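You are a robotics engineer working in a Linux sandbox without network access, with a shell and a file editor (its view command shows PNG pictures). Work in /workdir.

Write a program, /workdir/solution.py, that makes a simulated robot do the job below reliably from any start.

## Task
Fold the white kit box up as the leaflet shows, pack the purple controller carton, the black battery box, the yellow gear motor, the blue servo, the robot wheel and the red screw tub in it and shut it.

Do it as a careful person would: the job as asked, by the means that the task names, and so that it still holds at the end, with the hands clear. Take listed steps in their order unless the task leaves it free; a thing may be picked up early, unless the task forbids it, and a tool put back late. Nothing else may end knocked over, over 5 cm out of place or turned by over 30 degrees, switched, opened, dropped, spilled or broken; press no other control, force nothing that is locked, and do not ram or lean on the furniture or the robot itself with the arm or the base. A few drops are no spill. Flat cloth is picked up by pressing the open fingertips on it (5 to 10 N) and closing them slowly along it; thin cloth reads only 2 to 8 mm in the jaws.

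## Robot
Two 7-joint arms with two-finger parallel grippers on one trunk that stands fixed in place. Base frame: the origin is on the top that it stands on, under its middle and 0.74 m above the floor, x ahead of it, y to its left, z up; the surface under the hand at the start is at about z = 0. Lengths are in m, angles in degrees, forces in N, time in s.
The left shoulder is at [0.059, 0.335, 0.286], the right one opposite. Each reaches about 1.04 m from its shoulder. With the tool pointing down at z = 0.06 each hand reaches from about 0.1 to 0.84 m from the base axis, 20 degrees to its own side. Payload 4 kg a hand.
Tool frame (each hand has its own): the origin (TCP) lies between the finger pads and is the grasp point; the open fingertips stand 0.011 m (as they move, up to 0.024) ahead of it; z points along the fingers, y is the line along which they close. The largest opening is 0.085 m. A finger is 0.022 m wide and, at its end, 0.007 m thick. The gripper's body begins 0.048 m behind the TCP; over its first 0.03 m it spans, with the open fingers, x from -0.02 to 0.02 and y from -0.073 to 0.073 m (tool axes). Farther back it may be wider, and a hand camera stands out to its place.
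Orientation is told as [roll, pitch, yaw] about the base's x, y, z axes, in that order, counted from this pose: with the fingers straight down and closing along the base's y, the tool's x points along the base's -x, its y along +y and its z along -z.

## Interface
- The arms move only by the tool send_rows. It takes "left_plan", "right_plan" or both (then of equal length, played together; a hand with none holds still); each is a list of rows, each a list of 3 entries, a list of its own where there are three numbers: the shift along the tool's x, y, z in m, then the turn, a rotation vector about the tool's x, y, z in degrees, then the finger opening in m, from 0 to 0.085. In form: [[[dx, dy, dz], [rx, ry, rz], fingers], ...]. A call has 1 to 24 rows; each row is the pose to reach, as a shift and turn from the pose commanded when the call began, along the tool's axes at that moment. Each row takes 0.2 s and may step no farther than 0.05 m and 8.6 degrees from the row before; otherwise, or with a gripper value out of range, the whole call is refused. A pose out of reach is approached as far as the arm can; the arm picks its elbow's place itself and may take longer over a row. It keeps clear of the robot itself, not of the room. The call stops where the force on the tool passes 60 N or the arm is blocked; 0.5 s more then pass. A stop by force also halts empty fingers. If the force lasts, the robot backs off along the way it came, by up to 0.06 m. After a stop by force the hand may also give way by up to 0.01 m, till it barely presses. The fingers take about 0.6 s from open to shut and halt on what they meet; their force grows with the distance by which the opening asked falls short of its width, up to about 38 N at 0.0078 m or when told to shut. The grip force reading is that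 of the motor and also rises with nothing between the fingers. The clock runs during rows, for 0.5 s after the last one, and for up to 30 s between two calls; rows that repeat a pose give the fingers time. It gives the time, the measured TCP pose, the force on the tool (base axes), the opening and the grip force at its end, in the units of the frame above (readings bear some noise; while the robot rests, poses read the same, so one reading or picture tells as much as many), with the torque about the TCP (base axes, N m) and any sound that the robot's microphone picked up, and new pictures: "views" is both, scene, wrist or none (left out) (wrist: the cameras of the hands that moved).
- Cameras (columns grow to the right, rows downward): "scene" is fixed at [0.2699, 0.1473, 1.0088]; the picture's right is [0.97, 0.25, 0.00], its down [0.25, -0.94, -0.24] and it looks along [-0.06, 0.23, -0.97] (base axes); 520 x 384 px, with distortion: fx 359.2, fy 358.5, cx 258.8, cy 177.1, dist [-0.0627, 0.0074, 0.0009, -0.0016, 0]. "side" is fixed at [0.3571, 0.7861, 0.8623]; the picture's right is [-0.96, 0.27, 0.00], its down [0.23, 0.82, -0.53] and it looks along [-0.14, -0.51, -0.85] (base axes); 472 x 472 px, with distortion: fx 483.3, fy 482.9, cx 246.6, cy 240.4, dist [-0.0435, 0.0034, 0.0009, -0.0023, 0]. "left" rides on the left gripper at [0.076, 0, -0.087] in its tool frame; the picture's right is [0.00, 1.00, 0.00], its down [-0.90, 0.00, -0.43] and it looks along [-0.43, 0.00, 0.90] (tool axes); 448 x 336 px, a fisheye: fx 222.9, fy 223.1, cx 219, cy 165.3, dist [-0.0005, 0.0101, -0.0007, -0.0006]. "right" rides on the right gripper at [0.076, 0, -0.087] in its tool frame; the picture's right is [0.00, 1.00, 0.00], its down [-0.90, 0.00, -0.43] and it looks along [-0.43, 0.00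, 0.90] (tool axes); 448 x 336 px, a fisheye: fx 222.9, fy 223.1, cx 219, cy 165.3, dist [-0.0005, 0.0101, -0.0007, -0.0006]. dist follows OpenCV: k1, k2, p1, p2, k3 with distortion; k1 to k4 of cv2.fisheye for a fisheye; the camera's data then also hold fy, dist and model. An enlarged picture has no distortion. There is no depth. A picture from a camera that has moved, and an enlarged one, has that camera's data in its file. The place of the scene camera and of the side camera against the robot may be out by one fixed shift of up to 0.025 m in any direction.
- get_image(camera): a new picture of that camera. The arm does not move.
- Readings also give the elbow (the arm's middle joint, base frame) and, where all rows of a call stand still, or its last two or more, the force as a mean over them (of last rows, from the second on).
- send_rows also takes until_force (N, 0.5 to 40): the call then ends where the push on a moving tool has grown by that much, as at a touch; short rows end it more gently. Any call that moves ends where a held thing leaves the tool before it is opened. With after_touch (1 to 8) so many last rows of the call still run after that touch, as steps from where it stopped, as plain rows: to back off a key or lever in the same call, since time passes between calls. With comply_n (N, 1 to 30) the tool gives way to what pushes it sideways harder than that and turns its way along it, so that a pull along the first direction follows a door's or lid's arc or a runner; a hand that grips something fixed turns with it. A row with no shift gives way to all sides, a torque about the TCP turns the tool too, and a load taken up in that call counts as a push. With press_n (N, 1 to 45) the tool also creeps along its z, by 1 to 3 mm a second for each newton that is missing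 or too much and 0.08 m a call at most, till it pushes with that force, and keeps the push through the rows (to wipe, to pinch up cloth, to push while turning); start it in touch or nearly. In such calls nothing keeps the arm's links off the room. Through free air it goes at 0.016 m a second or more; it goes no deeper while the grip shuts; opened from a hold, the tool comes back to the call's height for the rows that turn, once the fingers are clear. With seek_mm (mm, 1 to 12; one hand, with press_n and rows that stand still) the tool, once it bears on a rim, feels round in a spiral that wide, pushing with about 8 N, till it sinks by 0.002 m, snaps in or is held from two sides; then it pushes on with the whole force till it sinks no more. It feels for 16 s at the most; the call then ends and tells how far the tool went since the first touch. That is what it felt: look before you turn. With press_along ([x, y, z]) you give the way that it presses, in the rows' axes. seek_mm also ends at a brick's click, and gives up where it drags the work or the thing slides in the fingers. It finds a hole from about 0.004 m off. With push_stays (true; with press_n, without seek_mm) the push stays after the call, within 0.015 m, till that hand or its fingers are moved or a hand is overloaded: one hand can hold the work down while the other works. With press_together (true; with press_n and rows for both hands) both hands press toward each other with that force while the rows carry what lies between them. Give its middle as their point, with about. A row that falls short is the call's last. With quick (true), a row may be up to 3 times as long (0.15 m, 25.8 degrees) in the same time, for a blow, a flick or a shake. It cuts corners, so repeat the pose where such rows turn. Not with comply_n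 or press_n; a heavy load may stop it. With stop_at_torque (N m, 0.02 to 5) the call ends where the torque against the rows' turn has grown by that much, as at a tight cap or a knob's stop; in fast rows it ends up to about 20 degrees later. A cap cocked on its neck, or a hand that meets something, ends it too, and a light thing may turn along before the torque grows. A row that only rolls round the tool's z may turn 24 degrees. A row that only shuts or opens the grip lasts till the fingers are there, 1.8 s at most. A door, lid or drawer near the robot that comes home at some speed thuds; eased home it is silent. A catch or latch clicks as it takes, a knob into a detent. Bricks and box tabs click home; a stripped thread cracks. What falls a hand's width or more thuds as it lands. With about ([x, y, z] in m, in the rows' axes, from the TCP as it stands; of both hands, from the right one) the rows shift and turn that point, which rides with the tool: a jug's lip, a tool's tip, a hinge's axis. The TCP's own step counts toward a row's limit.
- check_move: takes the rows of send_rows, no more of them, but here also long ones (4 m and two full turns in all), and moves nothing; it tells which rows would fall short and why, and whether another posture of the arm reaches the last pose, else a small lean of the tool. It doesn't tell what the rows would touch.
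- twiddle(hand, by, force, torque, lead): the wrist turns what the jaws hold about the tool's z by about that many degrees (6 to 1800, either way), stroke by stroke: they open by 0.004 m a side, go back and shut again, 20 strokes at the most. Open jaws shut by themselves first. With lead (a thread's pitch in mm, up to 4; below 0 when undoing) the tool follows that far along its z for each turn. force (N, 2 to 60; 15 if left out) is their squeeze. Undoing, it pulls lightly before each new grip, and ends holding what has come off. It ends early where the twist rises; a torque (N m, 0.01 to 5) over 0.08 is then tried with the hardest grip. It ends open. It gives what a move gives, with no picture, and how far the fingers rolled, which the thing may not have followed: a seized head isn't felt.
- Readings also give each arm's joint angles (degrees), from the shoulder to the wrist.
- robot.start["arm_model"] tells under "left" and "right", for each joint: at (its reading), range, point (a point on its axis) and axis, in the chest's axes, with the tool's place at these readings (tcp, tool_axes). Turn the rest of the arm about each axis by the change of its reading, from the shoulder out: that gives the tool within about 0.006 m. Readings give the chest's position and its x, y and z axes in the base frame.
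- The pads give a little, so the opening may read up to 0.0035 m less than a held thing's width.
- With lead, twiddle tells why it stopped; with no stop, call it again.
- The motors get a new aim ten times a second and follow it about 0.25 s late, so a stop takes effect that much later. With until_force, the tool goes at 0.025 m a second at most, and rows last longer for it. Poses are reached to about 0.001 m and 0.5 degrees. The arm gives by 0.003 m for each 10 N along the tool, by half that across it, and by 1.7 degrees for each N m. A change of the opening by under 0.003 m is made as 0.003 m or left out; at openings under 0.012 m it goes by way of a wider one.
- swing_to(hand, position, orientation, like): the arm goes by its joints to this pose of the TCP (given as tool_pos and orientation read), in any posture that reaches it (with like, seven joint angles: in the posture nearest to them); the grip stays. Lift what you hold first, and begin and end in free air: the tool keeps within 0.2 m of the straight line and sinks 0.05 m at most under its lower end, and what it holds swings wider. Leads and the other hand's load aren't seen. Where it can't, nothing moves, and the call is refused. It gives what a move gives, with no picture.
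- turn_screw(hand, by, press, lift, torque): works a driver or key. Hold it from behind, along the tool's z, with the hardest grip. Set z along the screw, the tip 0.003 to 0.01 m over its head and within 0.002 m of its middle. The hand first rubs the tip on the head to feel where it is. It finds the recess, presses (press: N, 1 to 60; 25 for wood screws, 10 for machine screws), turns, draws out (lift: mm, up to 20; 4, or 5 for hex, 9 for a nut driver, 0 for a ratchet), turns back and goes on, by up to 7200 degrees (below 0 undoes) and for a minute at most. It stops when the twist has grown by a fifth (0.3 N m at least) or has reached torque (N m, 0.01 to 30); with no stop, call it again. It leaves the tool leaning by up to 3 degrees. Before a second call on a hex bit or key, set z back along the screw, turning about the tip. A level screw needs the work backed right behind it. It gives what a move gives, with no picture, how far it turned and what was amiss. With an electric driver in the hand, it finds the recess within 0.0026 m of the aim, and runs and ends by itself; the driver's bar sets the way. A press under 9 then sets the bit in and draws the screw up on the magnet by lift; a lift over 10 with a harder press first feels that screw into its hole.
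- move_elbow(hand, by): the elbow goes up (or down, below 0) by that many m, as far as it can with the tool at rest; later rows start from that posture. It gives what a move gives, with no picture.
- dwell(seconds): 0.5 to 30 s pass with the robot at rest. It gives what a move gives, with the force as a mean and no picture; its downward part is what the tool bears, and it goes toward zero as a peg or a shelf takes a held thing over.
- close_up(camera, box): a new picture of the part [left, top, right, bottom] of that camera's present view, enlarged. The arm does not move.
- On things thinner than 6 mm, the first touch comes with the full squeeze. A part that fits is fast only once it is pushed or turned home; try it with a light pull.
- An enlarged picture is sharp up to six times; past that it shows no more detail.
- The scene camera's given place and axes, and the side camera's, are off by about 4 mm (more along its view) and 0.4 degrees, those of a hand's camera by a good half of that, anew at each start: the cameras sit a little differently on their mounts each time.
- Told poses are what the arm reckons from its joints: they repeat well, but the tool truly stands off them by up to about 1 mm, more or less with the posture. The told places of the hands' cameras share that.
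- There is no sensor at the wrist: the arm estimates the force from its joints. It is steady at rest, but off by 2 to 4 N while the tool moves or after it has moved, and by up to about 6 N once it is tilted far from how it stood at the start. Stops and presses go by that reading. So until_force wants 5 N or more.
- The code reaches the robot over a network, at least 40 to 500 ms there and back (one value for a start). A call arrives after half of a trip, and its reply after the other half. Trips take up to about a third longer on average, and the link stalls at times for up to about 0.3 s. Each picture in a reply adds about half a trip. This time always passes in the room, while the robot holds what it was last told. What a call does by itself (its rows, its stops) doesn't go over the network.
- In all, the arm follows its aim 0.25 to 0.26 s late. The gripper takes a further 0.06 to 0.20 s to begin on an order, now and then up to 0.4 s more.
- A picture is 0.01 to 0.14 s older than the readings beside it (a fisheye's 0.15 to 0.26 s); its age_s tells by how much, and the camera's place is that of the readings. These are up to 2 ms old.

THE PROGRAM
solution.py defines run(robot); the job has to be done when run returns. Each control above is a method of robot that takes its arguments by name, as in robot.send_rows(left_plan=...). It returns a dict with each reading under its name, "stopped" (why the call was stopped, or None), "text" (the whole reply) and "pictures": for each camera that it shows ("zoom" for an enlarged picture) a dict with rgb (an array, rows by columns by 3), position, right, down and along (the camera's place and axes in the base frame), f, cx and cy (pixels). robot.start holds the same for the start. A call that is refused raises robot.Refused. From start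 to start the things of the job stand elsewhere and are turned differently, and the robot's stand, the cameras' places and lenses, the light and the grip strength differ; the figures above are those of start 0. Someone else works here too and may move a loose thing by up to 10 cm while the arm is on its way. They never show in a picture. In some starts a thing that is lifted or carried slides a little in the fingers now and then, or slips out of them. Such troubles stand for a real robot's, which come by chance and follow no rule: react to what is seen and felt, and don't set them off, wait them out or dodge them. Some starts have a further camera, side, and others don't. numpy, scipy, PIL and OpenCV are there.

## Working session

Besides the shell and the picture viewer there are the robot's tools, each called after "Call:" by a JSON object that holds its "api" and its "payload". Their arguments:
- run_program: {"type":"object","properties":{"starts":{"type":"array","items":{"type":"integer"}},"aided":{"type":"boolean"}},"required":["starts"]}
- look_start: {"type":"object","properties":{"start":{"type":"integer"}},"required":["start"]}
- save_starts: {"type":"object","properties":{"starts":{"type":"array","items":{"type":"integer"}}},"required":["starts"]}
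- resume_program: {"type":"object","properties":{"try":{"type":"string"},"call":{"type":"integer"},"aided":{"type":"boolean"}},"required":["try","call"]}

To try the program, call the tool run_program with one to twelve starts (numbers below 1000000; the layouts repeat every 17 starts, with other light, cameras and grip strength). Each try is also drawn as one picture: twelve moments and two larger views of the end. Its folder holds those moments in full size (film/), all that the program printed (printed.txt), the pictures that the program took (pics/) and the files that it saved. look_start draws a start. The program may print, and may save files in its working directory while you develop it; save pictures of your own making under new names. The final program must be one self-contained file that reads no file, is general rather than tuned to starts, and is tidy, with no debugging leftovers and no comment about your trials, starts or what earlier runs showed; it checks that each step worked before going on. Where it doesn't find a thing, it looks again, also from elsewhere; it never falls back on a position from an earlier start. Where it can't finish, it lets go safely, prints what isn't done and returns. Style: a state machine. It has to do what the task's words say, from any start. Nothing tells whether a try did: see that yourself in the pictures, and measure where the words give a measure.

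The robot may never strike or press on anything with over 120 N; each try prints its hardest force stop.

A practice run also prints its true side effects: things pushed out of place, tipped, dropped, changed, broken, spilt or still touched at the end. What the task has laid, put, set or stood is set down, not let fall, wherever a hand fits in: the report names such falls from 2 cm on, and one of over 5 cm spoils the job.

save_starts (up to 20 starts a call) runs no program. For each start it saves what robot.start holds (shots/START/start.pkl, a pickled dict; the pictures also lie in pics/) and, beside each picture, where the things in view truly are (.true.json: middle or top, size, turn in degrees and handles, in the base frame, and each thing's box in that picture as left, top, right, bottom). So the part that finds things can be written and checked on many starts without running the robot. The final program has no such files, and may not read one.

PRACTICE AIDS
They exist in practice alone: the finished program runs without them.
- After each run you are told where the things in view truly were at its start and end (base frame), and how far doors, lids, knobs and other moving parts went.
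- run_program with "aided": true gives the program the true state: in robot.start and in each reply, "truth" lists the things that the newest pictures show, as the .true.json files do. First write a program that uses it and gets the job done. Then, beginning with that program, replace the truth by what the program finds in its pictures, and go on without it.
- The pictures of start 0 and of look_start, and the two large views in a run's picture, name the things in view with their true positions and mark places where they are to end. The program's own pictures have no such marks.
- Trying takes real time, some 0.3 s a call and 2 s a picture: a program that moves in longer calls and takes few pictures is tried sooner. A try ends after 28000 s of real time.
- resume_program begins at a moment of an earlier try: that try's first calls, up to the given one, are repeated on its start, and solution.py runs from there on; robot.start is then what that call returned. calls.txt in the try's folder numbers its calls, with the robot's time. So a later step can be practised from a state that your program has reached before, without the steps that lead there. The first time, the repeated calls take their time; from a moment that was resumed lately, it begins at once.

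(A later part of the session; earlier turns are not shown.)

Call:
{"api": "run_program", "payload": {"starts": [51,59,60,62,63,64,61,57,65], "aided": true}}

```text
start 51: the program ran to its end; ended at 1082 s after 475 calls; force stops 0; side effects: none; picture: runs/060_start51/film.png
truly, at the start (base frame, m): white kit box middle [0.23, 0.247, 0.001], turned 134.0 degrees; purple controller carton middle [0.495, 0.463, 0.013], turned -139.0 degrees; white kit box inside top [0.229, 0.246, 0.002], turned 134.0 degrees; black battery box middle [0.428, 0.405, 0.013], turned -142.0 degrees; yellow gear motor middle [0.446, 0.52, 0.014], turned -138.0 degrees; blue servo middle [0.38, 0.462, 0.012], turned -141.0 degrees; robot wheel middle [0.397, 0.578, 0.013], turned -137.0 degrees; red screw tub middle [0.33, 0.521, 0.014], turned -140.0 degrees; box leaflet middle [0.326, -0.022, 0.133], turned -143.0 degrees; white kit box left back ear middle [0.246, 0.086, 0.001], turned to 0.0 degrees (shut 90.0, open 0.0); white kit box left side middle [0.319, 0.155, 0.001], turned to 0.0 degrees (shut 90.0, open 0.0); goods tray middle [0.413, 0.492, 0.005], turned -140.0 degrees; white kit box left front ear middle [0.392, 0.226, 0.001], turned to -0.0 degrees (shut 90.0, open 0.0); white kit box left lid wing middle [0.167, 0.022, 0.001], turned to 0.0 degrees (shut 90.0, open 0.0); white kit box inner wall middle [0.345, 0.357, 0.001], turned to -0.0 degrees (shut 90.0, open 0.0); white kit box wall top middle [0.324, 0.337, 0.001], turned to -0.0 degrees (shut 90.0, open 0.0)
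truly, at the end (base frame, m): white kit box middle [0.305, 0.278, 0.001], turned 135.0 degrees; purple controller carton middle [0.291, 0.329, 0.011], turned -136.0 degrees; white kit box inside top [0.304, 0.277, 0.002], turned 135.0 degrees; black battery box middle [0.321, 0.22, 0.011], turned -134.0 degrees; yellow gear motor middle [0.309, 0.29, 0.012], turned -133.0 degrees; blue servo middle [0.247, 0.289, 0.01], turned -134.0 degrees; robot wheel middle [0.357, 0.263, 0.011], turned -61.0 degrees; red screw tub middle [0.281, 0.244, 0.012], turned -70.0 degrees; white kit box right lid wing middle [0.108, 0.219, 0.075], turned to 93.0 degrees (shut 90.0, open 0.0); white kit box lid middle [0.172, 0.147, 0.055], turned to -0.6 degrees (shut 90.0, open 0.0); white kit box right back ear middle [0.203, 0.28, 0.027], turned to 94.1 degrees (shut 90.0, open 0.0); white kit box lid flap middle [0.125, 0.101, 0.108], turned to 60.5 degrees (shut 90.0, open 0.0); white kit box left lid wing middle [0.244, 0.082, 0.075], turned to 92.8 degrees (shut 90.0, open 0.0); white kit box left back ear middle [0.306, 0.177, 0.027], turned to 93.9 degrees (shut 90.0, open 0.0); white kit box back wall middle [0.235, 0.209, 0.013], turned to 26.1 degrees (shut 90.0, open 0.0); white kit box wall top middle [0.356, 0.329, 0.054], turned to 92.8 degrees (shut 90.0, open 0.0)
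truly, parts that move: white kit box left back ear turns from 90 (shut) to 0 (open) degrees: 0 at the start, -78.9 to 172 on the way, 93.9 at the end; white kit box left side turns from 90 (shut) to 0 (open) degrees: 0 at the start, 0 to 164.2 on the way, 89.7 at the end; white kit box left front ear turns from 90 (shut) to 0 (open) degrees: -0 at the start, -73.3 to 172 on the way, 89.6 at the end; white kit box left lid wing turns from 90 (shut) to 0 (open) degrees: 0 at the start, 0 to 172 on the way, 92.8 at the end; white kit box inner wall turns from 90 (shut) to 0 (open) degrees: -0 at the start, -0 to 122.8 on the way, 86.4 at the end; white kit box wall top turns from 90 (shut) to 0 (open) degrees: -0 at the start, -0 to 96 on the way, 92.8 at the end; white kit box back wall turns from 90 (shut) to 0 (open) degrees: -0 at the start, -1.6 to 26.1 on the way, 26.1 at the end; white kit box lid turns from 90 (shut) to 0 (open) degrees: 0 at the start, -0.6 to 9.9 on the way, -0.6 at the end

start 59: the program ran to its end; ended at 1101 s after 539 calls; force stops 0; side effects: none; picture: runs/060_start59/film.png
truly, at the start (base frame, m): white kit box middle [0.221, 0.224, 0.001], turned 140.0 degrees; purple controller carton middle [0.465, 0.456, 0.013], turned -147.0 degrees; white kit box inside top [0.22, 0.223, 0.002], turned 140.0 degrees; black battery box middle [0.39, 0.41, 0.013], turned -150.0 degrees; yellow gear motor middle [0.425, 0.521, 0.014], turned -146.0 degrees; blue servo middle [0.352, 0.473, 0.012], turned -149.0 degrees; robot wheel middle [0.386, 0.585, 0.013], turned -145.0 degrees; red screw tub middle [0.311, 0.539, 0.014], turned -148.0 degrees; box leaflet middle [0.375, -0.018, 0.133], turned -135.0 degrees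; goods tray middle [0.388, 0.498, 0.005], turned -148.0 degrees; white kit box left side middle [0.318, 0.141, 0.001], turned to 0.0 degrees (shut 90.0, open 0.0); white kit box left back ear middle [0.253, 0.065, 0.001], turned to 0.0 degrees (shut 90.0, open 0.0); white kit box left front ear middle [0.384, 0.219, 0.001], turned to -0.0 degrees (shut 90.0, open 0.0); white kit box left lid wing middle [0.18, -0.007, 0.001], turned to 0.0 degrees (shut 90.0, open 0.0); white kit box back wall middle [0.155, 0.146, 0.001], turned to -0.0 degrees (shut 90.0, open 0.0); white kit box front wall middle [0.286, 0.301, 0.001], turned to -0.0 degrees (shut 90.0, open 0.0)
truly, at the end (base frame, m): white kit box middle [0.166, 0.129, 0.001], turned -53.0 degrees; purple controller carton middle [0.172, 0.072, 0.011], turned 36.0 degrees; white kit box inside top [0.167, 0.13, 0.002], turned -53.0 degrees; black battery box middle [0.155, 0.186, 0.011], turned -142.0 degrees; yellow gear motor middle [0.158, 0.116, 0.012], turned 44.0 degrees; blue servo middle [0.218, 0.105, 0.01], turned 37.0 degrees; robot wheel middle [0.118, 0.149, 0.011], turned -48.0 degrees; red screw tub middle [0.197, 0.152, 0.012], turned 120.0 degrees; white kit box wall top middle [0.108, 0.086, 0.054], turned to 84.3 degrees (shut 90.0, open 0.0); white kit box lid flap middle [0.113, 0.089, 0.038], turned to 89.9 degrees (shut 90.0, open 0.0); white kit box front wall middle [0.106, 0.084, 0.028], turned to 89.5 degrees (shut 90.0, open 0.0); white kit box inner wall middle [0.111, 0.087, 0.028], turned to 94.9 degrees (shut 90.0, open 0.0); white kit box left front ear middle [0.065, 0.144, 0.028], turned to 89.6 degrees (shut 90.0, open 0.0); white kit box right front ear middle [0.151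, 0.028, 0.027], turned to 89.6 degrees (shut 90.0, open 0.0); white kit box lid middle [0.171, 0.132, 0.057], turned to 89.6 degrees (shut 90.0, open 0.0); white kit box left lid wing middle [0.109, 0.207, 0.037], turned to 91.8 degrees (shut 90.0, open 0.0)
truly, parts that move: white kit box left side turns from 90 (shut) to 0 (open) degrees: 0 at the start, 0 to 164.7 on the way, 89.1 at the end; white kit box left back ear turns from 90 (shut) to 0 (open) degrees: 0 at the start, -81.1 to 172 on the way, 92.4 at the end; white kit box left front ear turns from 90 (shut) to 0 (open) degrees: -0 at the start, -74.6 to 172 on the way, 89.6 at the end; white kit box left lid wing turns from 90 (shut) to 0 (open) degrees: 0 at the start, 0 to 172 on the way, 91.8 at the end; white kit box back wall turns from 90 (shut) to 0 (open) degrees: -0 at the start, -12.2 to 90.6 on the way, 89.9 at the end; white kit box front wall turns from 90 (shut) to 0 (open) degrees: -0 at the start, -0.1 to 90.5 on the way, 89.5 at the end; white kit box wall top turns from 90 (shut) to 0 (open) degrees: -0 at the start, -0 to 89.8 on the way, 84.3 at the end; white kit box inner wall turns from 90 (shut) to 0 (open) degrees: -0 at the start, -0 to 125.4 on the way, 94.9 at the end

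start 60: the program ran to its end; ended at 52 s after 25 calls; force stops 0; side effects: none; picture: runs/060_start60/film.png
truly, at the start (base frame, m): white kit box middle [0.204, 0.225, 0.001], turned 144.0 degrees; purple controller carton middle [0.475, 0.446, 0.013], turned -140.0 degrees; white kit box inside top [0.203, 0.224, 0.002], turned 144.0 degrees; black battery box middle [0.407, 0.39, 0.013], turned -143.0 degrees; yellow gear motor middle [0.427, 0.504, 0.014], turned -139.0 degrees; blue servo middle [0.36, 0.447, 0.012], turned -142.0 degrees; robot wheel middle [0.379, 0.563, 0.013], turned -138.0 degrees; red screw tub middle [0.31, 0.507, 0.014], turned -141.0 degrees; box leaflet middle [0.382, 0.031, 0.133], turned -125.0 degrees; goods tray middle [0.393, 0.477, 0.005], turned -141.0 degrees; white kit box left back ear middle [0.247, 0.069, 0.001], turned to 0.0 degrees (shut 90.0, open 0.0); white kit box left side middle [0.307, 0.149, 0.001], turned to 0.0 degrees (shut 90.0, open 0.0); white kit box left front ear middle [0.367, 0.231, 0.001], turned to -0.0 degrees (shut 90.0, open 0.0); white kit box left lid wing middle [0.179, -0.008, 0.001], turned to 0.0 degrees (shut 90.0, open 0.0); white kit box inner wall middle [0.298, 0.353, 0.001], turned to -0.0 degrees (shut 90.0, open 0.0); yellow polishing cloth middle [0.624, 0.309, 0.018], its own corners [[0.663, 0.242, 0.001], [0.733, 0.291, 0.007], [0.549, 0.353, 0.001], [0.529, 0.226, 0.001]], 29% lying open
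truly, at the end (base frame, m): white kit box middle [0.204, 0.225, 0.001], turned 144.0 degrees; purple controller carton middle [0.475, 0.446, 0.013], turned -140.0 degrees; white kit box inside top [0.203, 0.224, 0.002], turned 144.0 degrees; black battery box middle [0.407, 0.39, 0.013], turned -143.0 degrees; yellow gear motor middle [0.427, 0.504, 0.014], turned -139.0 degrees; blue servo middle [0.36, 0.447, 0.012], turned -142.0 degrees; robot wheel middle [0.379, 0.563, 0.013], turned -138.0 degrees; red screw tub middle [0.31, 0.507, 0.014], turned -141.0 degrees; white kit box back wall middle [0.144, 0.144, 0.001], turned to -0.0 degrees (shut 90.0, open 0.0); white kit box right back ear middle [0.042, 0.22, 0.001], turned to 0.0 degrees (shut 90.0, open 0.0); white kit box lid middle [0.086, 0.065, 0.001], turned to 0.0 degrees (shut 90.0, open 0.0); white kit box right lid wing middle [-0.011, 0.133, 0.001], turned to 0.0 degrees (shut 90.0, open 0.0); white kit box right side middle [0.101, 0.301, 0.001], turned to 0.0 degrees (shut 90.0, open 0.0); white kit box left back ear middle [0.247, 0.069, 0.001], turned to 0.0 degrees (shut 90.0, open 0.0); white kit box left lid wing middle [0.179, -0.008, 0.001], turned to 0.0 degrees (shut 90.0, open 0.0); white kit box lid flap middle [0.031, -0.01, 0.001], turned to 0.0 degrees (shut 90.0, open 0.0)
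truly, parts that move: white kit box left back ear turns from 90 (shut) to 0 (open) degrees: 0 at the start, 0 to 0 on the way, 0 at the end; white kit box left side turns from 90 (shut) to 0 (open) degrees: 0 at the start, 0 to 0 on the way, 0 at the end; white kit box left front ear turns from 90 (shut) to 0 (open) degrees: -0 at the start, -0 to -0 on the way, -0 at the end; white kit box left lid wing turns from 90 (shut) to 0 (open) degrees: 0 at the start, 0 to 0 on the way, 0 at the end; white kit box inner wall turns from 90 (shut) to 0 (open) degrees: -0 at the start, -0 to -0 on the way, -0 at the end; white kit box front wall turns from 90 (shut) to 0 (open) degrees: -0 at the start, -0 to -0 on the way, -0 at the end; white kit box wall top turns from 90 (shut) to 0 (open) degrees: -0 at the start, -0 to -0 on the way, -0 at the end; white kit box back wall turns from 90 (shut) to 0 (open) degrees: -0 at the start, -0 to -0 on the way, -0 at the end

start 62: the program ran to its end; ended at 1047 s after 512 calls; force stops 0; side effects: none; picture: runs/060_start62/film.png
truly, at the start (base frame, m): white kit box middle [0.219, 0.214, 0.001], turned 124.0 degrees; purple controller carton middle [0.482, 0.481, 0.013], turned -143.0 degrees; white kit box inside top [0.218, 0.213, 0.002], turned 124.0 degrees; black battery box middle [0.411, 0.43, 0.013], turned -146.0 degrees; yellow gear motor middle [0.438, 0.543, 0.014], turned -142.0 degrees; blue servo middle [0.367, 0.49, 0.012], turned -145.0 degrees; robot wheel middle [0.393, 0.605, 0.013], turned -141.0 degrees; red screw tub middle [0.322, 0.553, 0.014], turned -144.0 degrees; box leaflet middle [0.381, -0.032, 0.133], turned -130.0 degrees; white kit box left side middle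 [0.291, 0.108, 0.001], turned to 0.0 degrees (shut 90.0, open 0.0); white kit box left front ear middle [0.374, 0.166, 0.001], turned to -0.0 degrees (shut 90.0, open 0.0); goods tray middle [0.402, 0.517, 0.005], turned -144.0 degrees; white kit box left back ear middle [0.208, 0.052, 0.001], turned to 0.0 degrees (shut 90.0, open 0.0); white kit box front wall middle [0.302, 0.271, 0.001], turned to -0.0 degrees (shut 90.0, open 0.0); white kit box left lid wing middle [0.119, 0.002, 0.001], turned to 0.0 degrees (shut 90.0, open 0.0); white kit box wall top middle [0.326, 0.287, 0.001], turned to -0.0 degrees (shut 90.0, open 0.0)
truly, at the end (base frame, m): white kit box middle [0.209, 0.141, 0.001], turned -26.0 degrees; purple controller carton middle [0.24, 0.095, 0.011], turned 64.0 degrees; white kit box inside top [0.21, 0.142, 0.002], turned -26.0 degrees; black battery box middle [0.173, 0.189, 0.011], turned 64.0 degrees; yellow gear motor middle [0.205, 0.126, 0.012], turned 66.0 degrees; blue servo middle [0.268, 0.146, 0.01], turned 65.0 degrees; robot wheel middle [0.155, 0.136, 0.011], turned 53.0 degrees; red screw tub middle [0.226, 0.177, 0.012], turned -43.0 degrees; white kit box wall top middle [0.177, 0.075, 0.054], turned to 95.4 degrees (shut 90.0, open 0.0); white kit box lid flap middle [0.18, 0.081, 0.036], turned to 89.3 degrees (shut 90.0, open 0.0); white kit box front wall middle [0.176, 0.073, 0.028], turned to 89.5 degrees (shut 90.0, open 0.0); white kit box inner wall middle [0.179, 0.078, 0.028], turned to 83.8 degrees (shut 90.0, open 0.0); white kit box left front ear middle [0.113, 0.107, 0.027], turned to 89.6 degrees (shut 90.0, open 0.0); white kit box right front ear middle [0.242, 0.044, 0.027], turned to 89.6 degrees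 (shut 90.0, open 0.0); white kit box lid middle [0.212, 0.146, 0.056], turned to 90.3 degrees (shut 90.0, open 0.0); white kit box left lid wing middle [0.123, 0.184, 0.036], turned to 91.7 degrees (shut 90.0, open 0.0)
truly, parts that move: white kit box left side turns from 90 (shut) to 0 (open) degrees: 0 at the start, 0 to 164.4 on the way, 89.7 at the end; white kit box left front ear turns from 90 (shut) to 0 (open) degrees: -0 at the start, -74.1 to 172 on the way, 89.6 at the end; white kit box left back ear turns from 90 (shut) to 0 (open) degrees: 0 at the start, -80.2 to 172 on the way, 92.1 at the end; white kit box front wall turns from 90 (shut) to 0 (open) degrees: -0 at the start, -0.2 to 90.7 on the way, 89.5 at the end; white kit box left lid wing turns from 90 (shut) to 0 (open) degrees: 0 at the start, 0 to 172 on the way, 91.7 at the end; white kit box wall top turns from 90 (shut) to 0 (open) degrees: -0 at the start, -0.1 to 96.2 on the way, 95.4 at the end; white kit box right front ear turns from 90 (shut) to 0 (open) degrees: -0 at the start, -76.4 to 172 on the way, 89.6 at the end; white kit box inner wall turns from 90 (shut) to 0 (open) degrees: -0 at the start, -0 to 106 on the way, 83.8 at the end

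start 63: the program ran to its end; ended at 1226 s after 550 calls; force stops 0; side effects: none; picture: runs/060_start63/film.png
truly, at the start (base frame, m): white kit box middle [0.108, 0.122, 0.001], turned 124.0 degrees; purple controller carton middle [0.405, 0.376, 0.013], turned -133.0 degrees; white kit box inside top [0.107, 0.121, 0.002], turned 124.0 degrees; black battery box middle [0.344, 0.313, 0.013], turned -136.0 degrees; yellow gear motor middle [0.35, 0.429, 0.014], turned -132.0 degrees; blue servo middle [0.291, 0.364, 0.012], turned -135.0 degrees; robot wheel middle [0.295, 0.482, 0.013], turned -131.0 degrees; red screw tub middle [0.234, 0.418, 0.014], turned -134.0 degrees; box leaflet middle [0.257, -0.102, 0.133], turned -146.0 degrees; white kit box left front ear middle [0.264, 0.073, 0.001], turned to -0.0 degrees (shut 90.0, open 0.0); goods tray middle [0.32, 0.397, 0.005], turned -134.0 degrees; white kit box left side middle [0.18, 0.016, 0.001], turned to 0.0 degrees (shut 90.0, open 0.0); white kit box inner wall middle [0.24, 0.211, 0.001], turned to -0.0 degrees (shut 90.0, open 0.0); white kit box wall top middle [0.216, 0.195, 0.001], turned to -0.0 degrees (shut 90.0, open 0.0); white kit box front wall middle [0.192, 0.179, 0.001], turned to -0.0 degrees (shut 90.0, open 0.0); yellow polishing cloth middle [0.554, 0.238, 0.018], its own corners [[0.592, 0.172, 0.001], [0.662, 0.221, 0.007], [0.478, 0.282, 0.001], [0.459, 0.156, 0.001]], 29% lying open
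truly, at the end (base frame, m): white kit box middle [-0.054, 0.179, 0.001], turned 54.0 degrees; white kit box wall top middle [0.005, 0.137, 0.054], turned to 91.1 degrees (shut 90.0, open 0.0); white kit box lid flap middle [0.0, 0.14, 0.037], turned to 89.4 degrees (shut 90.0, open 0.0); white kit box front wall middle [0.007, 0.135, 0.028], turned to 89.5 degrees (shut 90.0, open 0.0); white kit box lid middle [-0.058, 0.182, 0.057], turned to 90.2 degrees (shut 90.0, open 0.0); white kit box right lid wing middle [0.001, 0.258, 0.036], turned to 92.6 degrees (shut 90.0, open 0.0); white kit box right side middle [0.005, 0.261, 0.028], turned to 89.3 degrees (shut 90.0, open 0.0); white kit box back wall middle [-0.115, 0.223, 0.028], turned to 87.7 degrees (shut 90.0, open 0.0); white kit box left side middle [-0.113, 0.097, 0.028], turned to 89.7 degrees (shut 90.0, open 0.0); white kit box right back ear middle [-0.07, 0.28, 0.028], turned to 90.7 degrees (shut 90.0, open 0.0); box leaflet middle [0.257, -0.102, 0.133], turned -146.0 degrees; goods tray middle [0.32, 0.397, 0.005], turned -134.0 degrees
truly, parts that move: white kit box left front ear turns from 90 (shut) to 0 (open) degrees: -0 at the start, -76.5 to 172 on the way, 89.6 at the end; white kit box left side turns from 90 (shut) to 0 (open) degrees: 0 at the start, 0 to 165.4 on the way, 89.7 at the end; white kit box inner wall turns from 90 (shut) to 0 (open) degrees: -0 at the start, -0 to 102.7 on the way, 88.1 at the end; white kit box wall top turns from 90 (shut) to 0 (open) degrees: -0 at the start, -0 to 92.5 on the way, 91.1 at the end; white kit box front wall turns from 90 (shut) to 0 (open) degrees: -0 at the start, -0 to 90.5 on the way, 89.5 at the end; white kit box back wall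 turns from 90 (shut) to 0 (open) degrees: -0 at the start, -0.5 to 90.5 on the way, 87.7 at the end; white kit box right side turns from 90 (shut) to 0 (open) degrees: 0 at the start, 0 to 164 on the way, 89.3 at the end; white kit box left back ear turns from 90 (shut) to 0 (open) degrees: 0 at the start, -82 to 172 on the way, 91.1 at the end

start 64: the program ran to its end; ended at 1012 s after 519 calls; force stops 0; side effects: none; picture: runs/060_start64/film.png
truly, at the start (base frame, m): white kit box middle [0.116, 0.126, 0.001], turned 113.0 degrees; purple controller carton middle [0.416, 0.439, 0.013], turned -118.0 degrees; white kit box inside top [0.115, 0.125, 0.002], turned 113.0 degrees; black battery box middle [0.373, 0.362, 0.013], turned -121.0 degrees; yellow gear motor middle [0.35, 0.476, 0.014], turned -117.0 degrees; blue servo middle [0.308, 0.398, 0.012], turned -120.0 degrees; robot wheel middle [0.283, 0.513, 0.013], turned -116.0 degrees; red screw tub middle [0.24, 0.436, 0.014], turned -119.0 degrees; box leaflet middle [0.365, -0.054, 0.133], turned -135.0 degrees; yellow polishing cloth middle [0.554, 0.238, 0.018], its own corners [[0.592, 0.172, 0.001], [0.662, 0.221, 0.007], [0.478, 0.282, 0.001], [0.459, 0.156, 0.001]], 29% lying open; white kit box left front ear middle [0.259, 0.048, 0.001], turned to -0.0 degrees (shut 90.0, open 0.0); white kit box inner wall middle [0.263, 0.187, 0.001], turned to -0.0 degrees (shut 90.0, open 0.0); white kit box wall top middle [0.236, 0.176, 0.001], turned to -0.0 degrees (shut 90.0, open 0.0); white kit box front wall middle [0.21, 0.165, 0.001], turned to -0.0 degrees (shut 90.0, open 0.0); goods tray middle [0.328, 0.437, 0.005], turned -119.0 degrees; white kit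 box left side middle [0.166, 0.008, 0.001], turned to 0.0 degrees (shut 90.0, open 0.0)
truly, at the end (base frame, m): white kit box middle [-0.026, 0.17, 0.001], turned 82.0 degrees; purple controller carton middle [0.005, 0.214, 0.011], turned 172.0 degrees; white kit box inside top [-0.027, 0.17, 0.002], turned 82.0 degrees; black battery box middle [-0.06, 0.122, 0.011], turned -9.0 degrees; yellow gear motor middle [0.01, 0.165, 0.012], turned 2.0 degrees; blue servo middle [-0.049, 0.224, 0.01], turned 172.0 degrees; robot wheel middle [0.0, 0.121, 0.011], turned 109.0 degrees; red screw tub middle [-0.065, 0.166, 0.012], turned -59.0 degrees; white kit box lid middle [-0.03, 0.17, 0.052], turned to 91.8 degrees (shut 90.0, open 0.0); white kit box right back ear middle [-0.087, 0.252, 0.027], turned to 90.4 degrees (shut 90.0, open 0.0); white kit box left back ear middle [-0.108, 0.108, 0.028], turned to 90.2 degrees (shut 90.0, open 0.0); white kit box back wall middle [-0.1, 0.18, 0.028], turned to 89.5 degrees (shut 90.0, open 0.0); white kit box right lid wing middle [-0.013, 0.266, 0.032], turned to 91.5 degrees (shut 90.0, open 0.0); white kit box right side middle [-0.012, 0.27, 0.028], turned to 89.8 degrees (shut 90.0, open 0.0); white kit box wall top middle [0.046, 0.16, 0.054], turned to 85.3 degrees (shut 90.0, open 0.0); white kit box right front ear middle [0.056, 0.231, 0.027], turned to 89.6 degrees (shut 90.0, open 0.0)
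truly, parts that move: white kit box left front ear turns from 90 (shut) to 0 (open) degrees: -0 at the start, -75.1 to 172 on the way, 89.6 at the end; white kit box inner wall turns from 90 (shut) to 0 (open) degrees: -0 at the start, -0 to 126.3 on the way, 93.8 at the end; white kit box wall top turns from 90 (shut) to 0 (open) degrees: -0 at the start, -0 to 89.9 on the way, 85.3 at the end; white kit box front wall turns from 90 (shut) to 0 (open) degrees: -0 at the start, -0 to 90.6 on the way, 89.5 at the end; white kit box left side turns from 90 (shut) to 0 (open) degrees: 0 at the start, 0 to 164.9 on the way, 89.3 at the end; white kit box back wall turns from 90 (shut) to 0 (open) degrees: -0 at the start, -0.5 to 90.5 on the way, 89.5 at the end; white kit box left back ear turns from 90 (shut) to 0 (open) degrees: 0 at the start, -82 to 172 on the way, 90.2 at the end; white kit box right back ear turns from 90 (shut) to 0 (open) degrees: 0 at the start, -77.2 to 172 on the way, 90.4 at the end

start 61: the program ran to its end; ended at 848 s after 416 calls; force stops 0; side effects: none; picture: runs/060_start61/film.png
truly, at the start (base frame, m): white kit box middle [0.14, 0.177, 0.001], turned -12.0 degrees; purple controller carton middle [0.115, -0.169, 0.013], turned 89.0 degrees; white kit box inside top [0.141, 0.178, 0.002], turned -12.0 degrees; black battery box middle [0.118, -0.081, 0.013], turned 86.0 degrees; yellow gear motor middle [0.191, -0.172, 0.014], turned 90.0 degrees; blue servo middle [0.192, -0.084, 0.012], turned 87.0 degrees; robot wheel middle [0.267, -0.175, 0.013], turned 91.0 degrees; red screw tub middle [0.27, -0.087, 0.014], turned 88.0 degrees; white kit box right side middle [0.265, 0.15, 0.001],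 turned to 0.0 degrees (shut 90.0, open 0.0); white kit box right front ear middle [0.244, 0.051, 0.001], turned to -0.0 degrees (shut 90.0, open 0.0); white kit box right back ear middle [0.286, 0.249, 0.001], turned to 0.0 degrees (shut 90.0, open 0.0)
truly, at the end (base frame, m): white kit box middle [0.251, 0.233, 0.001], turned 0.0 degrees; purple controller carton middle [0.299, 0.21, 0.011], turned -90.0 degrees; white kit box inside top [0.251, 0.234, 0.002], turned 0.0 degrees; black battery box middle [0.203, 0.263, 0.011], turned -90.0 degrees; yellow gear motor middle [0.257, 0.208, 0.012], turned -87.0 degrees; blue servo middle [0.302, 0.267, 0.01], turned 91.0 degrees; robot wheel middle [0.205, 0.206, 0.011], turned 12.0 degrees; red screw tub middle [0.245, 0.273, 0.012], turned 141.0 degrees; white kit box wall top middle [0.251, 0.161, 0.054], turned to 92.2 degrees (shut 90.0, open 0.0); white kit box front wall middle [0.251, 0.158, 0.028], turned to 89.5 degrees (shut 90.0, open 0.0); white kit box lid flap middle [0.251, 0.167, 0.03], turned to 87.4 degrees (shut 90.0, open 0.0); white kit box inner wall middle [0.251, 0.163, 0.028], turned to 87.0 degrees (shut 90.0, open 0.0); white kit box right front ear middle [0.323, 0.161, 0.028], turned to 89.6 degrees (shut 90.0, open 0.0); white kit box left front ear middle [0.179, 0.161, 0.028], turned to 89.6 degrees (shut 90.0, open 0.0); white kit box lid middle [0.251, 0.238, 0.053], turned to 92.5 degrees (shut 90.0, open 0.0); white kit box left lid wing middle [0.154, 0.235, 0.033], turned to 91.8 degrees (shut 90.0, open 0.0)
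truly, parts that move: white kit box right side turns from 90 (shut) to 0 (open) degrees: 0 at the start, 0 to 165.2 on the way, 89.5 at the end; white kit box right front ear turns from 90 (shut) to 0 (open) degrees: -0 at the start, -76 to 172 on the way, 89.6 at the end; white kit box right back ear turns from 90 (shut) to 0 (open) degrees: 0 at the start, -82 to 172 on the way, 94 at the end; white kit box right lid wing turns from 90 (shut) to 0 (open) degrees: 0 at the start, 0 to 172 on the way, 91.7 at the end; white kit box back wall turns from 90 (shut) to 0 (open) degrees: -0 at the start, -0.2 to 90.5 on the way, 90.5 at the end; white kit box lid turns from 90 (shut) to 0 (open) degrees: 0 at the start, -0.2 to 92.5 on the way, 92.5 at the end; white kit box lid flap turns from 90 (shut) to 0 (open) degrees: 0 at the start, 0 to 121.3 on the way, 87.4 at the end; white kit box front wall turns from 90 (shut) to 0 (open) degrees: -0 at the start, -17.4 to 90.5 on the way, 89.5 at the end

start 57: the program ran to its end; ended at 782 s after 407 calls; force stops 0; side effects: none; picture: runs/060_start57/film.png
truly, at the start (base frame, m): white kit box middle [0.275, 0.306, 0.001], turned 146.0 degrees; purple controller carton middle [0.543, 0.549, 0.013], turned -131.0 degrees; white kit box inside top [0.275, 0.305, 0.002], turned 146.0 degrees; black battery box middle [0.484, 0.484, 0.013], turned -134.0 degrees; yellow gear motor middle [0.487, 0.6, 0.014], turned -130.0 degrees; blue servo middle [0.429, 0.533, 0.012], turned -133.0 degrees; robot wheel middle [0.431, 0.651, 0.013], turned -129.0 degrees; red screw tub middle [0.371, 0.586, 0.014], turned -132.0 degrees; box leaflet middle [0.467, 0.069, 0.133], turned -138.0 degrees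; white kit box left back ear middle [0.324, 0.152, 0.001], turned to 0.0 degrees (shut 90.0, open 0.0); white kit box left lid wing middle [0.259, 0.073, 0.001], turned to 0.0 degrees (shut 90.0, open 0.0); goods tray middle [0.457, 0.567, 0.005], turned -132.0 degrees; white kit box left side middle [0.381, 0.234, 0.001], turned to 0.0 degrees (shut 90.0, open 0.0); white kit box back wall middle [0.218, 0.223, 0.001], turned to -0.0 degrees (shut 90.0, open 0.0); white kit box lid middle [0.163, 0.142, 0.001], turned to 0.0 degrees (shut 90.0, open 0.0); white kit box inner wall middle [0.365, 0.437, 0.001], turned to -0.0 degrees (shut 90.0, open 0.0)
truly, at the end (base frame, m): white kit box middle [0.217, 0.163, 0.001], turned -24.0 degrees; purple controller carton middle [0.251, 0.118, 0.011], turned 64.0 degrees; white kit box inside top [0.217, 0.165, 0.002], turned -24.0 degrees; black battery box middle [0.185, 0.209, 0.011], turned 67.0 degrees; yellow gear motor middle [0.218, 0.149, 0.012], turned 70.0 degrees; blue servo middle [0.277, 0.173, 0.01], turned 66.0 degrees; robot wheel middle [0.165, 0.156, 0.011], turned 175.0 degrees; red screw tub middle [0.234, 0.198, 0.012], turned -5.0 degrees; white kit box wall top middle [0.187, 0.097, 0.054], turned to 92.2 degrees (shut 90.0, open 0.0); white kit box lid flap middle [0.189, 0.103, 0.032], turned to 87.8 degrees (shut 90.0, open 0.0); white kit box front wall middle [0.186, 0.095, 0.028], turned to 89.5 degrees (shut 90.0, open 0.0); white kit box inner wall middle [0.188, 0.1, 0.028], turned to 87.0 degrees (shut 90.0, open 0.0); white kit box left front ear middle [0.121, 0.127, 0.028], turned to 89.6 degrees (shut 90.0, open 0.0); white kit box right front ear middle [0.253, 0.068, 0.027],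 turned to 89.6 degrees (shut 90.0, open 0.0); white kit box lid middle [0.219, 0.169, 0.054], turned to 92.0 degrees (shut 90.0, open 0.0); white kit box left lid wing middle [0.129, 0.205, 0.034], turned to 91.5 degrees (shut 90.0, open 0.0)
truly, parts that move: white kit box left back ear turns from 90 (shut) to 0 (open) degrees: 0 at the start, -73.1 to 172 on the way, 89.7 at the end; white kit box left lid wing turns from 90 (shut) to 0 (open) degrees: 0 at the start, 0 to 172 on the way, 91.5 at the end; white kit box left side turns from 90 (shut) to 0 (open) degrees: 0 at the start, 0 to 163.9 on the way, 89.4 at the end; white kit box back wall turns from 90 (shut) to 0 (open) degrees: -0 at the start, -0.2 to 90.5 on the way, 90 at the end; white kit box lid turns from 90 (shut) to 0 (open) degrees: 0 at the start, -0.6 to 92 on the way, 92 at the end; white kit box inner wall turns from 90 (shut) to 0 (open) degrees: -0 at the start, -0 to 99.1 on the way, 87 at the end; white kit box front wall turns from 90 (shut) to 0 (open) degrees: -0 at the start, -0.1 to 90.5 on the way, 89.5 at the end; white kit box wall top turns from 90 (shut) to 0 (open) degrees: -0 at the start, -0 to 93.2 on the way, 92.2 at the end

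start 65: the program ran to its end; ended at 944 s after 438 calls; force stops 0; side effects: none; picture: runs/060_start65/film.png
truly, at the start (base frame, m): white kit box middle [0.274, 0.33, 0.001], turned 124.0 degrees; purple controller carton middle [0.538, 0.54, 0.013], turned -149.0 degrees; white kit box inside top [0.273, 0.33, 0.002], turned 124.0 degrees; black battery box middle [0.462, 0.496, 0.013], turned -152.0 degrees; yellow gear motor middle [0.501, 0.606, 0.014], turned -148.0 degrees; blue servo middle [0.425, 0.56, 0.012], turned -151.0 degrees; robot wheel middle [0.463, 0.672, 0.013], turned -147.0 degrees; red screw tub middle [0.386, 0.628, 0.014], turned -150.0 degrees; box leaflet middle [0.43, 0.055, 0.133], turned -137.0 degrees; white kit box left back ear middle [0.262, 0.169, 0.001], turned to 0.0 degrees (shut 90.0, open 0.0); white kit box left side middle [0.345, 0.225, 0.001], turned to 0.0 degrees (shut 90.0, open 0.0); white kit box left lid wing middle [0.173, 0.119, 0.001], turned to 0.0 degrees (shut 90.0, open 0.0); white kit box left front ear middle [0.429, 0.282, 0.001], turned to -0.0 degrees (shut 90.0, open 0.0); white kit box right front ear middle [0.287, 0.493, 0.001], turned to -0.0 degrees (shut 90.0, open 0.0); white kit box back wall middle [0.19, 0.274, 0.001], turned to -0.0 degrees (shut 90.0, open 0.0); goods tray middle [0.462, 0.584, 0.005], turned -150.0 degrees
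truly, at the end (base frame, m): white kit box middle [0.253, 0.227, 0.001], turned -1.0 degrees; purple controller carton middle [0.301, 0.199, 0.011], turned 90.0 degrees; white kit box inside top [0.253, 0.228, 0.002], turned -1.0 degrees; black battery box middle [0.204, 0.254, 0.011], turned 90.0 degrees; yellow gear motor middle [0.257, 0.213, 0.012], turned 95.0 degrees; blue servo middle [0.304, 0.258, 0.01], turned 91.0 degrees; robot wheel middle [0.207, 0.2, 0.011], turned -164.0 degrees; red screw tub middle [0.254, 0.266, 0.012], turned -1.0 degrees; white kit box wall top middle [0.252, 0.154, 0.054], turned to 86.5 degrees (shut 90.0, open 0.0); white kit box lid flap middle [0.252, 0.161, 0.033], turned to 88.2 degrees (shut 90.0, open 0.0); white kit box front wall middle [0.252, 0.152, 0.028], turned to 89.5 degrees (shut 90.0, open 0.0); white kit box inner wall middle [0.252, 0.157, 0.028], turned to 92.7 degrees (shut 90.0, open 0.0); white kit box left front ear middle [0.18, 0.155, 0.028], turned to 89.6 degrees (shut 90.0, open 0.0); white kit box right front ear middle [0.324, 0.154, 0.027], turned to 89.6 degrees (shut 90.0, open 0.0); white kit box lid middle [0.253, 0.233, 0.055], turned to 91.6 degrees (shut 90.0, open 0.0); box leaflet middle [0.43, 0.055, 0.133], turned -137.0 degrees
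truly, parts that move: white kit box left back ear turns from 90 (shut) to 0 (open) degrees: 0 at the start, -78.1 to 172 on the way, 90.1 at the end; white kit box left side turns from 90 (shut) to 0 (open) degrees: 0 at the start, 0 to 164 on the way, 89.3 at the end; white kit box left lid wing turns from 90 (shut) to 0 (open) degrees: 0 at the start, 0 to 172 on the way, 91.9 at the end; white kit box left front ear turns from 90 (shut) to 0 (open) degrees: -0 at the start, -73.1 to 172 on the way, 89.6 at the end; white kit box right front ear turns from 90 (shut) to 0 (open) degrees: -0 at the start, -76.1 to 172 on the way, 89.6 at the end; white kit box back wall turns from 90 (shut) to 0 (open) degrees: -0 at the start, -0.5 to 90.5 on the way, 87.7 at the end; white kit box inner wall turns from 90 (shut) to 0 (open) degrees: -0 at the start, -0 to 125.8 on the way, 92.7 at the end; white kit box wall top turns from 90 (shut) to 0 (open) degrees: -0 at the start, -0.1 to 89.7 on the way, 86.5 at the end
```

```bash
cd /workdir; ./F.sh | cut -c1-420 | awk '{print} /^# /{n=0} {n++}' | head -120; sort -k2 -n mem.txt | tail -2
```

```text
16:50:38 1928 0.86 272 257 253
16:42:07 1970 1.97 245 240 238Traceback (most recent call last):
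  File "<stdin>", line 2, in <module>
FileNotFoundError: [Errno 2] No such file or directory: 'runs/sim_*/log.txt'
```

```bash
cd /workdir && ls && cat F.sh && ./F.sh 060 start60 | cut -c1-330
```

```text
C.sh
F.sh
L.sh
R.sh
RR.sh
S.sh
base.py
dev.py
devmodel.py
devroom.py
e1.py
e10.py
e11.py
e12.py
e13.py
e14.py
e15.py
e16.py
e17.py
e18.py
e19.py
e2.py
e20.py
e21.py
e22.py
e23.py
e24.py
e25.py
e26.py
e27.py
e2b.py
e3.py
e4.py
e5.py
e6.py
e7.py
e8.py
e9.py
ed.py
geo0.py
ld.py
lib.py
m1.py
m2.py
m3.py
mem.txt
mk.sh
mos.py
mv.py
o1.txt
o2.txt
p1.py
p2.py
pic.py
pics
q1.py
q10.py
q2.py
q3.py
q4.py
q5.py
q6.py
q7.py
q8.py
q9.py
rooms
rooms.py
runs
s1.py
s2.py
s3.py
s4.py
sheet.py
shots
sim.py
solution.py
src
src_bak1
src_bak2
src_bak3
src_bak4
src_bak5
src_bak6
src_bak7
start0
t1.py
t2.py
t3.py
t4.py
t5.py
t6.py
t7.py
top.py
v
v1.py
v10.py
v11.py
v12.py
v2.py
v3.py
v4.py
v5.py
v6.py
v7.py
v8.py
v9.py
#!/bin/bash
# short log: states, verdicts, troubles
n=${1:-$(ls runs | tail -1 | cut -c1-3)}
for d in runs/${n}_${2:-*}; do python3 - "$d" <<'P'
import sys,re
L=open(sys.argv[1]+'/log.txt').read().splitlines(); out=[]; ab=lambda k:''.join(w[0] for w in k.split())
for l in L:
    m=re.match(r'([A-Z_]+) (.*?) t=(\d+) call=(\d+)',l)
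    if m:
        st,step,t,c=m.groups()
        if st in("CHECK","STOW","SHUT"): continue
        out.append({'FOLD':'','FETCH':'+'}.get(st,st.lower()+':')+(ab(step) if st in('FOLD','FETCH') else '')+'@'+c)
    elif l.startswith('   ->'):
        if 'FAILED' in l: out.append('\n  !!'+l.strip()[:170]+'\n')
    elif re.match(r'     [a-z]+ (seen|unseen) ',l):
        e=re.search(r'err (\S+?),(\S+?),',l)
        if e and max(abs(float(x)) for x in e.groups())>3.5 and len(out)>1 and ' seen' in l: out.append('\n  ?'+l.strip()[:150]+'\n')
    elif l.startswith('     item'):
        e=re.search(r'err (\S+?),(\S+?),(\S+)',l)
        if 'False' in l or 'TILT' in l or e and (max(abs(float(x)) for x in e.groups()[:2])>4 or abs(float(e.group(3)))>9): out.append('\n  ?'+l.strip()[:150]+'\n')
    elif l.startswith('     move') and 'None' not in l or l.startswith('   cpu') or l.startswith('   refused swing'): pass
    else: out.append('\n  '+l.strip()[:(12 if l.startswith('END') else 200)]+'\n')
print('#',sys.argv[1],re.sub(r'\n\s*\n','\n',' '.join(out)).rstrip())
P
done
# runs/060_start60 
  NO SIDE
 survey:@0 slide:@25 
  move None
 slide:@25 
  move None
 slide:@25 
  move None
 slide:@25 
  move None
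 slide:@25 
  move None
 slide:@25 
  move None
 slide:@25 
  move None
 slide:@25 
  move None
 give_up:@25 
  Not done: left side, right side, left front ear, right front ear, left back ear, right back ear, front wall, inner wall, left wing, right wing, tuck flap, back wall, purple controller carton, black ba
  END t=51
```

```bash
cd /workdir && ./F.sh 060 start51 | cut -c1-330; wc -l src/*
```

```text
# runs/060_start51 
  NO SIDE
 survey:@0 slide:@26 ls@40 slide:@60 rs@70 lfe@85 slide:@109 lbe@118 slide:@134 rbe@143 slide:@164 slide:@175 rfe@184 slide:@200 fw@211 slide:@226 slide:@237 iw@248 lock:@257 
  stopped send_rows stopped in row 12 (left hand): the held thing left the tool; the commanded pose is now the measured one
  sound click, click
 tf@271 lw@287 slide:@302 rw@314 slide:@330 bw@341 seek:@357 +bbb@362 +ygm@380 +pcc@397 +rst@414 +rw@431 +bs@448 count:@468 slide:@472 
  move None
 slide:@472 
  move None
 slide:@472 
  move None
 slide:@472 
  move None
 slide:@472 
  move None
 slide:@472 
  move None
 slide:@472 
  move None
 slide:@472 
  move None
 give_up:@472 
  Not done: lid
  END t=1082
   199 src/10_geometry.py
   415 src/20_planner.py
   337 src/30_strokes.py
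    82 src/33_steps.py
   187 src/35_placing.py
   284 src/37_pictures.py
   151 src/38_tracking.py
   199 src/39_room.py
   172 src/40_motion.py
   479 src/50_job.py
  2505 total
```

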